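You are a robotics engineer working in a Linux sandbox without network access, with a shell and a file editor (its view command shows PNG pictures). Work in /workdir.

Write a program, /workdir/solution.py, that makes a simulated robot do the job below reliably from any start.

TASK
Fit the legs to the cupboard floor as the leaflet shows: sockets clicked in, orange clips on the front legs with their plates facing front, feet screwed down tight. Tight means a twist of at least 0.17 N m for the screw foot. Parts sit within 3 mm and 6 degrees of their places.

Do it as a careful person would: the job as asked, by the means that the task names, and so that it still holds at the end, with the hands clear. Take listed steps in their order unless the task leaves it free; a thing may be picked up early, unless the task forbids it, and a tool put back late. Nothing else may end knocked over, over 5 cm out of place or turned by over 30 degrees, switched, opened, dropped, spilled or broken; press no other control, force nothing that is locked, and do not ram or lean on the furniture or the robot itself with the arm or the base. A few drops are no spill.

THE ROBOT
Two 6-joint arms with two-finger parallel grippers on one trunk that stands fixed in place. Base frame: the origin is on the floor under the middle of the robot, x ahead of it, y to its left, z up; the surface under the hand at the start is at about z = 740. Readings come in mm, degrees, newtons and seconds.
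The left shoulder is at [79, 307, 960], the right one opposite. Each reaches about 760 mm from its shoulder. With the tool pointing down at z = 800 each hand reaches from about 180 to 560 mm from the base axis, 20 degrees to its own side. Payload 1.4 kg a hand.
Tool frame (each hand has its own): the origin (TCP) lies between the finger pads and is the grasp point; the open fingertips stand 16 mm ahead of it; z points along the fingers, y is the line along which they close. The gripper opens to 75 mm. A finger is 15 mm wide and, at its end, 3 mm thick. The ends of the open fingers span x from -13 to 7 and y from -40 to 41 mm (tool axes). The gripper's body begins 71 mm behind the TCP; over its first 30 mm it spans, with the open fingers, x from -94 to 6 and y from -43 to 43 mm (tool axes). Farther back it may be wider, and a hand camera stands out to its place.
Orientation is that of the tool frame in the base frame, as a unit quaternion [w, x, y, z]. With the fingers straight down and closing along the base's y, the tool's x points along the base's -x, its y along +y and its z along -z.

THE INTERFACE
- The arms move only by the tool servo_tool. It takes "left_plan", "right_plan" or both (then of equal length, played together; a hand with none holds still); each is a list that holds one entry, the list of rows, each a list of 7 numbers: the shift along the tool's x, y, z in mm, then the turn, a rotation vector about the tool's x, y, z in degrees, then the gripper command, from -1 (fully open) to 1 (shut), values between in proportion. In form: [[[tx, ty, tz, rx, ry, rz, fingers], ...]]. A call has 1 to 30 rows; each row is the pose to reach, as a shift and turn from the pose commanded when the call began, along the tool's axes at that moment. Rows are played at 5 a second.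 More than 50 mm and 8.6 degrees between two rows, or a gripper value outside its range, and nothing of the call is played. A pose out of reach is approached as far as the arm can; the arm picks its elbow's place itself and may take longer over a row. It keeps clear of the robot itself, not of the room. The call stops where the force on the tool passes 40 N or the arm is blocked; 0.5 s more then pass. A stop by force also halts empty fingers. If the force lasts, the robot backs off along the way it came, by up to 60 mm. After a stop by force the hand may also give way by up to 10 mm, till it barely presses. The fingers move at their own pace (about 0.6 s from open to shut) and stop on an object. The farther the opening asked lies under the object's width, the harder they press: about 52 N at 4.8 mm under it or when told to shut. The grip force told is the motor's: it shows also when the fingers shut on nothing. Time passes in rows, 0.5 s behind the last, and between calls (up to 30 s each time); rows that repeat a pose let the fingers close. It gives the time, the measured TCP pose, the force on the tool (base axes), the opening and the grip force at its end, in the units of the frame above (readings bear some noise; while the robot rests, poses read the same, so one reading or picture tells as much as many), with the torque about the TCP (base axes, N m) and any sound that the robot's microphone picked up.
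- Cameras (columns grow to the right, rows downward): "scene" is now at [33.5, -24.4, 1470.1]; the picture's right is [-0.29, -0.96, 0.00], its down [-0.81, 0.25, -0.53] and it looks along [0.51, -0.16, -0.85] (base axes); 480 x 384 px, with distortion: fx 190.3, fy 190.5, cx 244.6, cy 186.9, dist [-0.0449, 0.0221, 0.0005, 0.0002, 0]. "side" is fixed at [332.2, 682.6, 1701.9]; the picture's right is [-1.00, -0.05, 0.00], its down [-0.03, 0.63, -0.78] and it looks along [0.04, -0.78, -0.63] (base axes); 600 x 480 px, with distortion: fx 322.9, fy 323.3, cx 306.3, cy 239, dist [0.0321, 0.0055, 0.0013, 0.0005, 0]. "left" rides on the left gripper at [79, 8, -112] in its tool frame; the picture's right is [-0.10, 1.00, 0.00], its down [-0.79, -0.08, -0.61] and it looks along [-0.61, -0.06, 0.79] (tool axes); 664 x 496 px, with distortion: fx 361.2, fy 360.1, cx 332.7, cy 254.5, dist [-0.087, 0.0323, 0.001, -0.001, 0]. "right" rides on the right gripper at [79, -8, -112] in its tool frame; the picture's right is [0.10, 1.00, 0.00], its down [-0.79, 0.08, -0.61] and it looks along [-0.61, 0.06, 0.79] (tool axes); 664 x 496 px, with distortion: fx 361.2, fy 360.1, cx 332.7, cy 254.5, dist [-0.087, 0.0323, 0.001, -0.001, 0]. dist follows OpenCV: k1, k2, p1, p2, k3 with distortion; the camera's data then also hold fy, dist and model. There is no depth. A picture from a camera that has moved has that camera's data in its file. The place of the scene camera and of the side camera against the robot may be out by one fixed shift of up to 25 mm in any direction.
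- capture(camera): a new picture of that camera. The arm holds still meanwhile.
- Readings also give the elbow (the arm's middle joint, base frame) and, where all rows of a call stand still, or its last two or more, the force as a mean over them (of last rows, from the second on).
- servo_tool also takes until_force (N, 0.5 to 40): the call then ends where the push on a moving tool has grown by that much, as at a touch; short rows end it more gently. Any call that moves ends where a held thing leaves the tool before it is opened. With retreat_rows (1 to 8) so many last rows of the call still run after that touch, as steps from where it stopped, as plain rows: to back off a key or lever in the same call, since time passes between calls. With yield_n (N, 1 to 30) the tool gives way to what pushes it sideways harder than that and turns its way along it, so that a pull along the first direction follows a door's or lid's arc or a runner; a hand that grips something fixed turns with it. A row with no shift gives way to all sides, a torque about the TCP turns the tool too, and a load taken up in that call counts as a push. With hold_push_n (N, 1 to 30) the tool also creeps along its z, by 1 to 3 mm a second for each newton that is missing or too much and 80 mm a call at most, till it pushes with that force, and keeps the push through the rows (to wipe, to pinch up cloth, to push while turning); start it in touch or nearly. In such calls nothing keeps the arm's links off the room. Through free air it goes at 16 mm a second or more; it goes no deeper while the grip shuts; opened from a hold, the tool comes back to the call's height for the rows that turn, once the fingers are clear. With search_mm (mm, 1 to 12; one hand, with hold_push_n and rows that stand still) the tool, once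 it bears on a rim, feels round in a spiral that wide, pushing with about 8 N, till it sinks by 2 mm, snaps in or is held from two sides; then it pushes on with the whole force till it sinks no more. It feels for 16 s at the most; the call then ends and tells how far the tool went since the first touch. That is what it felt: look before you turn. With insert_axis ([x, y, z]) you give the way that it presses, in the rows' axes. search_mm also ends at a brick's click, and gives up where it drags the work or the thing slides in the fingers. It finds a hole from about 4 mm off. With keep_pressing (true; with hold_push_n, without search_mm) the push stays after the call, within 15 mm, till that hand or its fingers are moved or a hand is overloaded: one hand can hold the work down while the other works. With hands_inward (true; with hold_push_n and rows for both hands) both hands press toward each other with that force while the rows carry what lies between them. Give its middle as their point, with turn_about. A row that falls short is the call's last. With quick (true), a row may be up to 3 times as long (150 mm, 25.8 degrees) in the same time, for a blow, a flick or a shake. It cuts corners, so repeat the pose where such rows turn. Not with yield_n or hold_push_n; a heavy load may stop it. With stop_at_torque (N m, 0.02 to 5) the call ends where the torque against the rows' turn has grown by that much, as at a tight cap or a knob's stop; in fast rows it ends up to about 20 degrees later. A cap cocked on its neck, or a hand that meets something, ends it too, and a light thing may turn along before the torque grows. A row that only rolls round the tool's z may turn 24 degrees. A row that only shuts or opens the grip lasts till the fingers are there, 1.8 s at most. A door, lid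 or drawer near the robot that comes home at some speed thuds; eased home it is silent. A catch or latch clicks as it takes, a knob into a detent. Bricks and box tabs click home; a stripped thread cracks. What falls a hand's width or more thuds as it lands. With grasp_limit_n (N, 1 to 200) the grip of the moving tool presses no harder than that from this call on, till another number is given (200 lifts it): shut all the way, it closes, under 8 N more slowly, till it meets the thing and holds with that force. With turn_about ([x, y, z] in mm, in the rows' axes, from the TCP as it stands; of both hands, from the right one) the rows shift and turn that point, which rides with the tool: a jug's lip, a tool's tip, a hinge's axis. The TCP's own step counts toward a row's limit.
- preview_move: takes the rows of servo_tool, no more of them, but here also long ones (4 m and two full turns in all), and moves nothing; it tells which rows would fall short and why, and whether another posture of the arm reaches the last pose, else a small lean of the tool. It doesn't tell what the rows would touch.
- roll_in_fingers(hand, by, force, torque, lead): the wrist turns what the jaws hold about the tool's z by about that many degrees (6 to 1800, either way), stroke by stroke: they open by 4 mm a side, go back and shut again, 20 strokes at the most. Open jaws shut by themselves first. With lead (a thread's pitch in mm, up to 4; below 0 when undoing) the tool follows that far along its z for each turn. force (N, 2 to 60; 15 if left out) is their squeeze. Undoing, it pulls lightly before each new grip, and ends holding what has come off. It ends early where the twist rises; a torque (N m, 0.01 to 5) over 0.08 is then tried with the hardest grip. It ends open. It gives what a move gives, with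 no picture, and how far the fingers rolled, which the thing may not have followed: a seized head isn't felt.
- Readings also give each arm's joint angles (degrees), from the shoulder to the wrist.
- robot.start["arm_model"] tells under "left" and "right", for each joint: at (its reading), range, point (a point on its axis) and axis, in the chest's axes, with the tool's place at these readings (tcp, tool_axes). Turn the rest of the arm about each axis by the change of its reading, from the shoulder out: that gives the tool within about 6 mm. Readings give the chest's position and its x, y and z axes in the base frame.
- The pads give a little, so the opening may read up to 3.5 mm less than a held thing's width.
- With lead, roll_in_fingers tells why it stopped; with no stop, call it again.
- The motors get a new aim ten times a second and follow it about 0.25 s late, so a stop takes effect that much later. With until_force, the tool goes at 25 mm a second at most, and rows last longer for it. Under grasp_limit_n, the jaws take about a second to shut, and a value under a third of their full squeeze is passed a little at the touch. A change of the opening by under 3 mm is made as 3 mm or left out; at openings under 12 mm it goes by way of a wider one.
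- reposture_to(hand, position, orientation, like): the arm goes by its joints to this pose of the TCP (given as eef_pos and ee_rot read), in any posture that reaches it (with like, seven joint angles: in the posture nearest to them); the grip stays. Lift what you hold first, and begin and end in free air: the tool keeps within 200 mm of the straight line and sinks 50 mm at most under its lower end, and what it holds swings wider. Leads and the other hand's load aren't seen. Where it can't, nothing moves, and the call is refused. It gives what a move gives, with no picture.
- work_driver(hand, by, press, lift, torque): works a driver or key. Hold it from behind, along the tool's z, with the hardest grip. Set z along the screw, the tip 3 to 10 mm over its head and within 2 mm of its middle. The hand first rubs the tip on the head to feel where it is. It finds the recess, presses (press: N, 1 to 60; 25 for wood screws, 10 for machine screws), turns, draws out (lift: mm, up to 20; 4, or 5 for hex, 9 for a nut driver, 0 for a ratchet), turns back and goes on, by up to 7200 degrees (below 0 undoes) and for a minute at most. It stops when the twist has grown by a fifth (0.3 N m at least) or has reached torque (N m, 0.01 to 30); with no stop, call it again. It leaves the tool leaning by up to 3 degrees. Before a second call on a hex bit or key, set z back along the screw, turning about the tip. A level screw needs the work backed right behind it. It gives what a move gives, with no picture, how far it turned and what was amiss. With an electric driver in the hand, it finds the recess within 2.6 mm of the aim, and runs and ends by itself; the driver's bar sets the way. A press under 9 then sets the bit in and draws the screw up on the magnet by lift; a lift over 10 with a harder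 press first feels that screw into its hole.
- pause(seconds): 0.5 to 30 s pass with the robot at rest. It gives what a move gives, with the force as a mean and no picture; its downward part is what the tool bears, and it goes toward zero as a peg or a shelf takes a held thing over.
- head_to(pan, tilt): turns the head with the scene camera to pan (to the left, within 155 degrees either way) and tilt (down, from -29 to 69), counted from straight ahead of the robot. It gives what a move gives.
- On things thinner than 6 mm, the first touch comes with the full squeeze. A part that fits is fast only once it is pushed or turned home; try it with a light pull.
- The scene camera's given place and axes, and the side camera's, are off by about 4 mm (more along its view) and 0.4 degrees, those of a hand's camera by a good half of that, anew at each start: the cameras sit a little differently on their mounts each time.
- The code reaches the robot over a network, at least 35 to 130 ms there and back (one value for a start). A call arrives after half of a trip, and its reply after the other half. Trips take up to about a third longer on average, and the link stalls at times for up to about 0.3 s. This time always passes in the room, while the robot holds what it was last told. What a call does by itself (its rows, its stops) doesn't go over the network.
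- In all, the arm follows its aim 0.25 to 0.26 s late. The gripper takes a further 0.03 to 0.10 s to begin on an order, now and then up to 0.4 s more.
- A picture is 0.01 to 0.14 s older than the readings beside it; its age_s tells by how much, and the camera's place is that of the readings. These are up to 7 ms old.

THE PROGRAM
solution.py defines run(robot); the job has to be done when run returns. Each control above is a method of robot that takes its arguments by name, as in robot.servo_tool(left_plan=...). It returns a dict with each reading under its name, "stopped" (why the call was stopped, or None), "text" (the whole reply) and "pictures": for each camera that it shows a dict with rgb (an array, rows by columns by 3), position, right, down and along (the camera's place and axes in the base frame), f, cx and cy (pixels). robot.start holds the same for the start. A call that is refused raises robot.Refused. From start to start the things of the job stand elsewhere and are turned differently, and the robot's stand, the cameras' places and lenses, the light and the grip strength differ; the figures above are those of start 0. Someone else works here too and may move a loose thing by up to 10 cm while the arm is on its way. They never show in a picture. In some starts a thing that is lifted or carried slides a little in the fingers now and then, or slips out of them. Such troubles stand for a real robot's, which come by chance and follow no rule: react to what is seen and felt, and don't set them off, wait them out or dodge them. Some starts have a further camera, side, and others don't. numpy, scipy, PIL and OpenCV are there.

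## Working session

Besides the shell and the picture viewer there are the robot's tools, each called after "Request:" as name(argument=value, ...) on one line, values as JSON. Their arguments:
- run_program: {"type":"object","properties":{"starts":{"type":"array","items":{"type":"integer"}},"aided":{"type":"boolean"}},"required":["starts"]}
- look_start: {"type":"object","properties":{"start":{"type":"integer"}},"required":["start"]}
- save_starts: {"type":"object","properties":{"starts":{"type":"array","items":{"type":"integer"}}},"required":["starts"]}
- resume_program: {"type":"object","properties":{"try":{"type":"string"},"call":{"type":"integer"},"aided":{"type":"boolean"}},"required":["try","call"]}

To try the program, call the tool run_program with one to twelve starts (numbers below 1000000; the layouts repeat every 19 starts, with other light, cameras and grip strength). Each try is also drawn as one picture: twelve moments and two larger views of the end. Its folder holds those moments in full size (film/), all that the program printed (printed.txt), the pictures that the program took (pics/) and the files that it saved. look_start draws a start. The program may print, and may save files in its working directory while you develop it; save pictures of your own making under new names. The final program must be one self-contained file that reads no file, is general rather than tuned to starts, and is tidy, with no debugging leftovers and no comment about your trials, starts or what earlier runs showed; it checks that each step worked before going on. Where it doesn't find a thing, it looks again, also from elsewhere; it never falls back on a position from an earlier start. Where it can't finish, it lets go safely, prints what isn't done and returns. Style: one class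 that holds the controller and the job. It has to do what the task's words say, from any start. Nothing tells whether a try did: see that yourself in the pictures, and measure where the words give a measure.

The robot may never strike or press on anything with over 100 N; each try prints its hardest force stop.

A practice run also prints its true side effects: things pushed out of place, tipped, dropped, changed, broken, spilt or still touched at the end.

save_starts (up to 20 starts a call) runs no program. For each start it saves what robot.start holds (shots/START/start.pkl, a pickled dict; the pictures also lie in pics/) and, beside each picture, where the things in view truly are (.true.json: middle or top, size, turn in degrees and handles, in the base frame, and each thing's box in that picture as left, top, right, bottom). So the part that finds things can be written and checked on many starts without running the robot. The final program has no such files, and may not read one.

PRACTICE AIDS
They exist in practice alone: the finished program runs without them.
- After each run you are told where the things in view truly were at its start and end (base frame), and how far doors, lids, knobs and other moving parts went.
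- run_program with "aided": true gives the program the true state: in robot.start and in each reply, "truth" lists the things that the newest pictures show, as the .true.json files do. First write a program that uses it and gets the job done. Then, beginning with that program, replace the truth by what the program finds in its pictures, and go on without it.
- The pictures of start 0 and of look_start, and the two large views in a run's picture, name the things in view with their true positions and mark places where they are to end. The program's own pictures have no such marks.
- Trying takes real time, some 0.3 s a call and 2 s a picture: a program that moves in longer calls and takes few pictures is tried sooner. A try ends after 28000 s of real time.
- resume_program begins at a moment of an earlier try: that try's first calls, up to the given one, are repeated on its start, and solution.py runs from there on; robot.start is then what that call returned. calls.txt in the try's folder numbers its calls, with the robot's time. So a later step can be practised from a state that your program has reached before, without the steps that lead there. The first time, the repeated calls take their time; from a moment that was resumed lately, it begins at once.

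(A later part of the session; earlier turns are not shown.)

View /workdir/tmp/slip420.png

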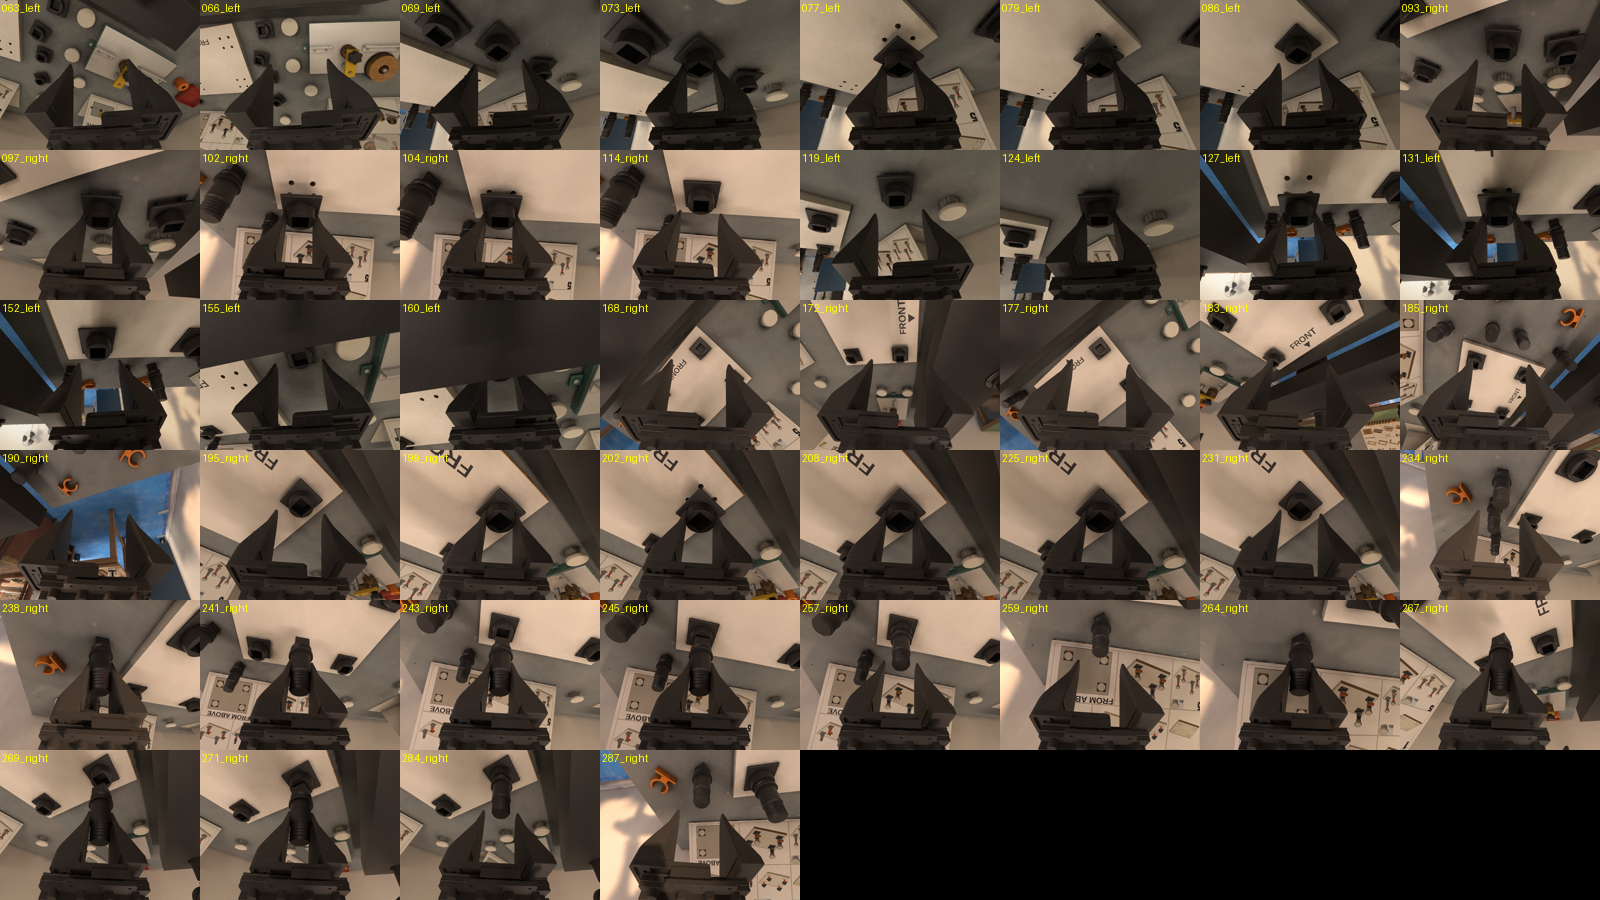

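View /workdir/tmp/slip423.png

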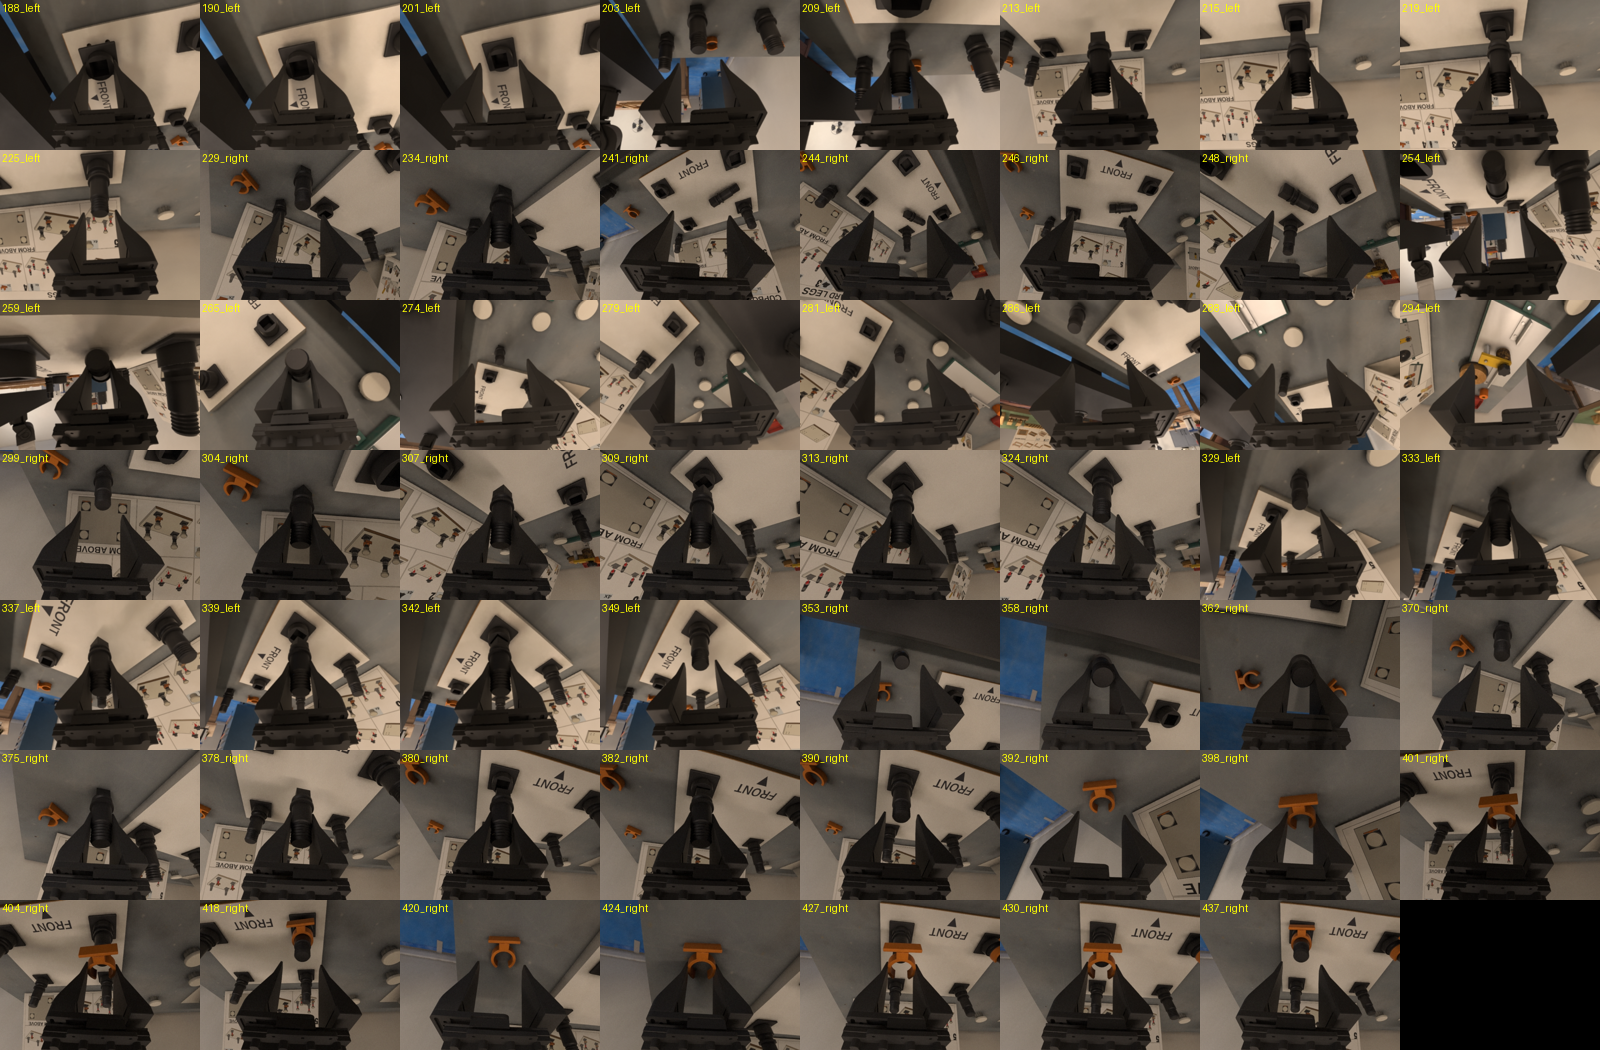

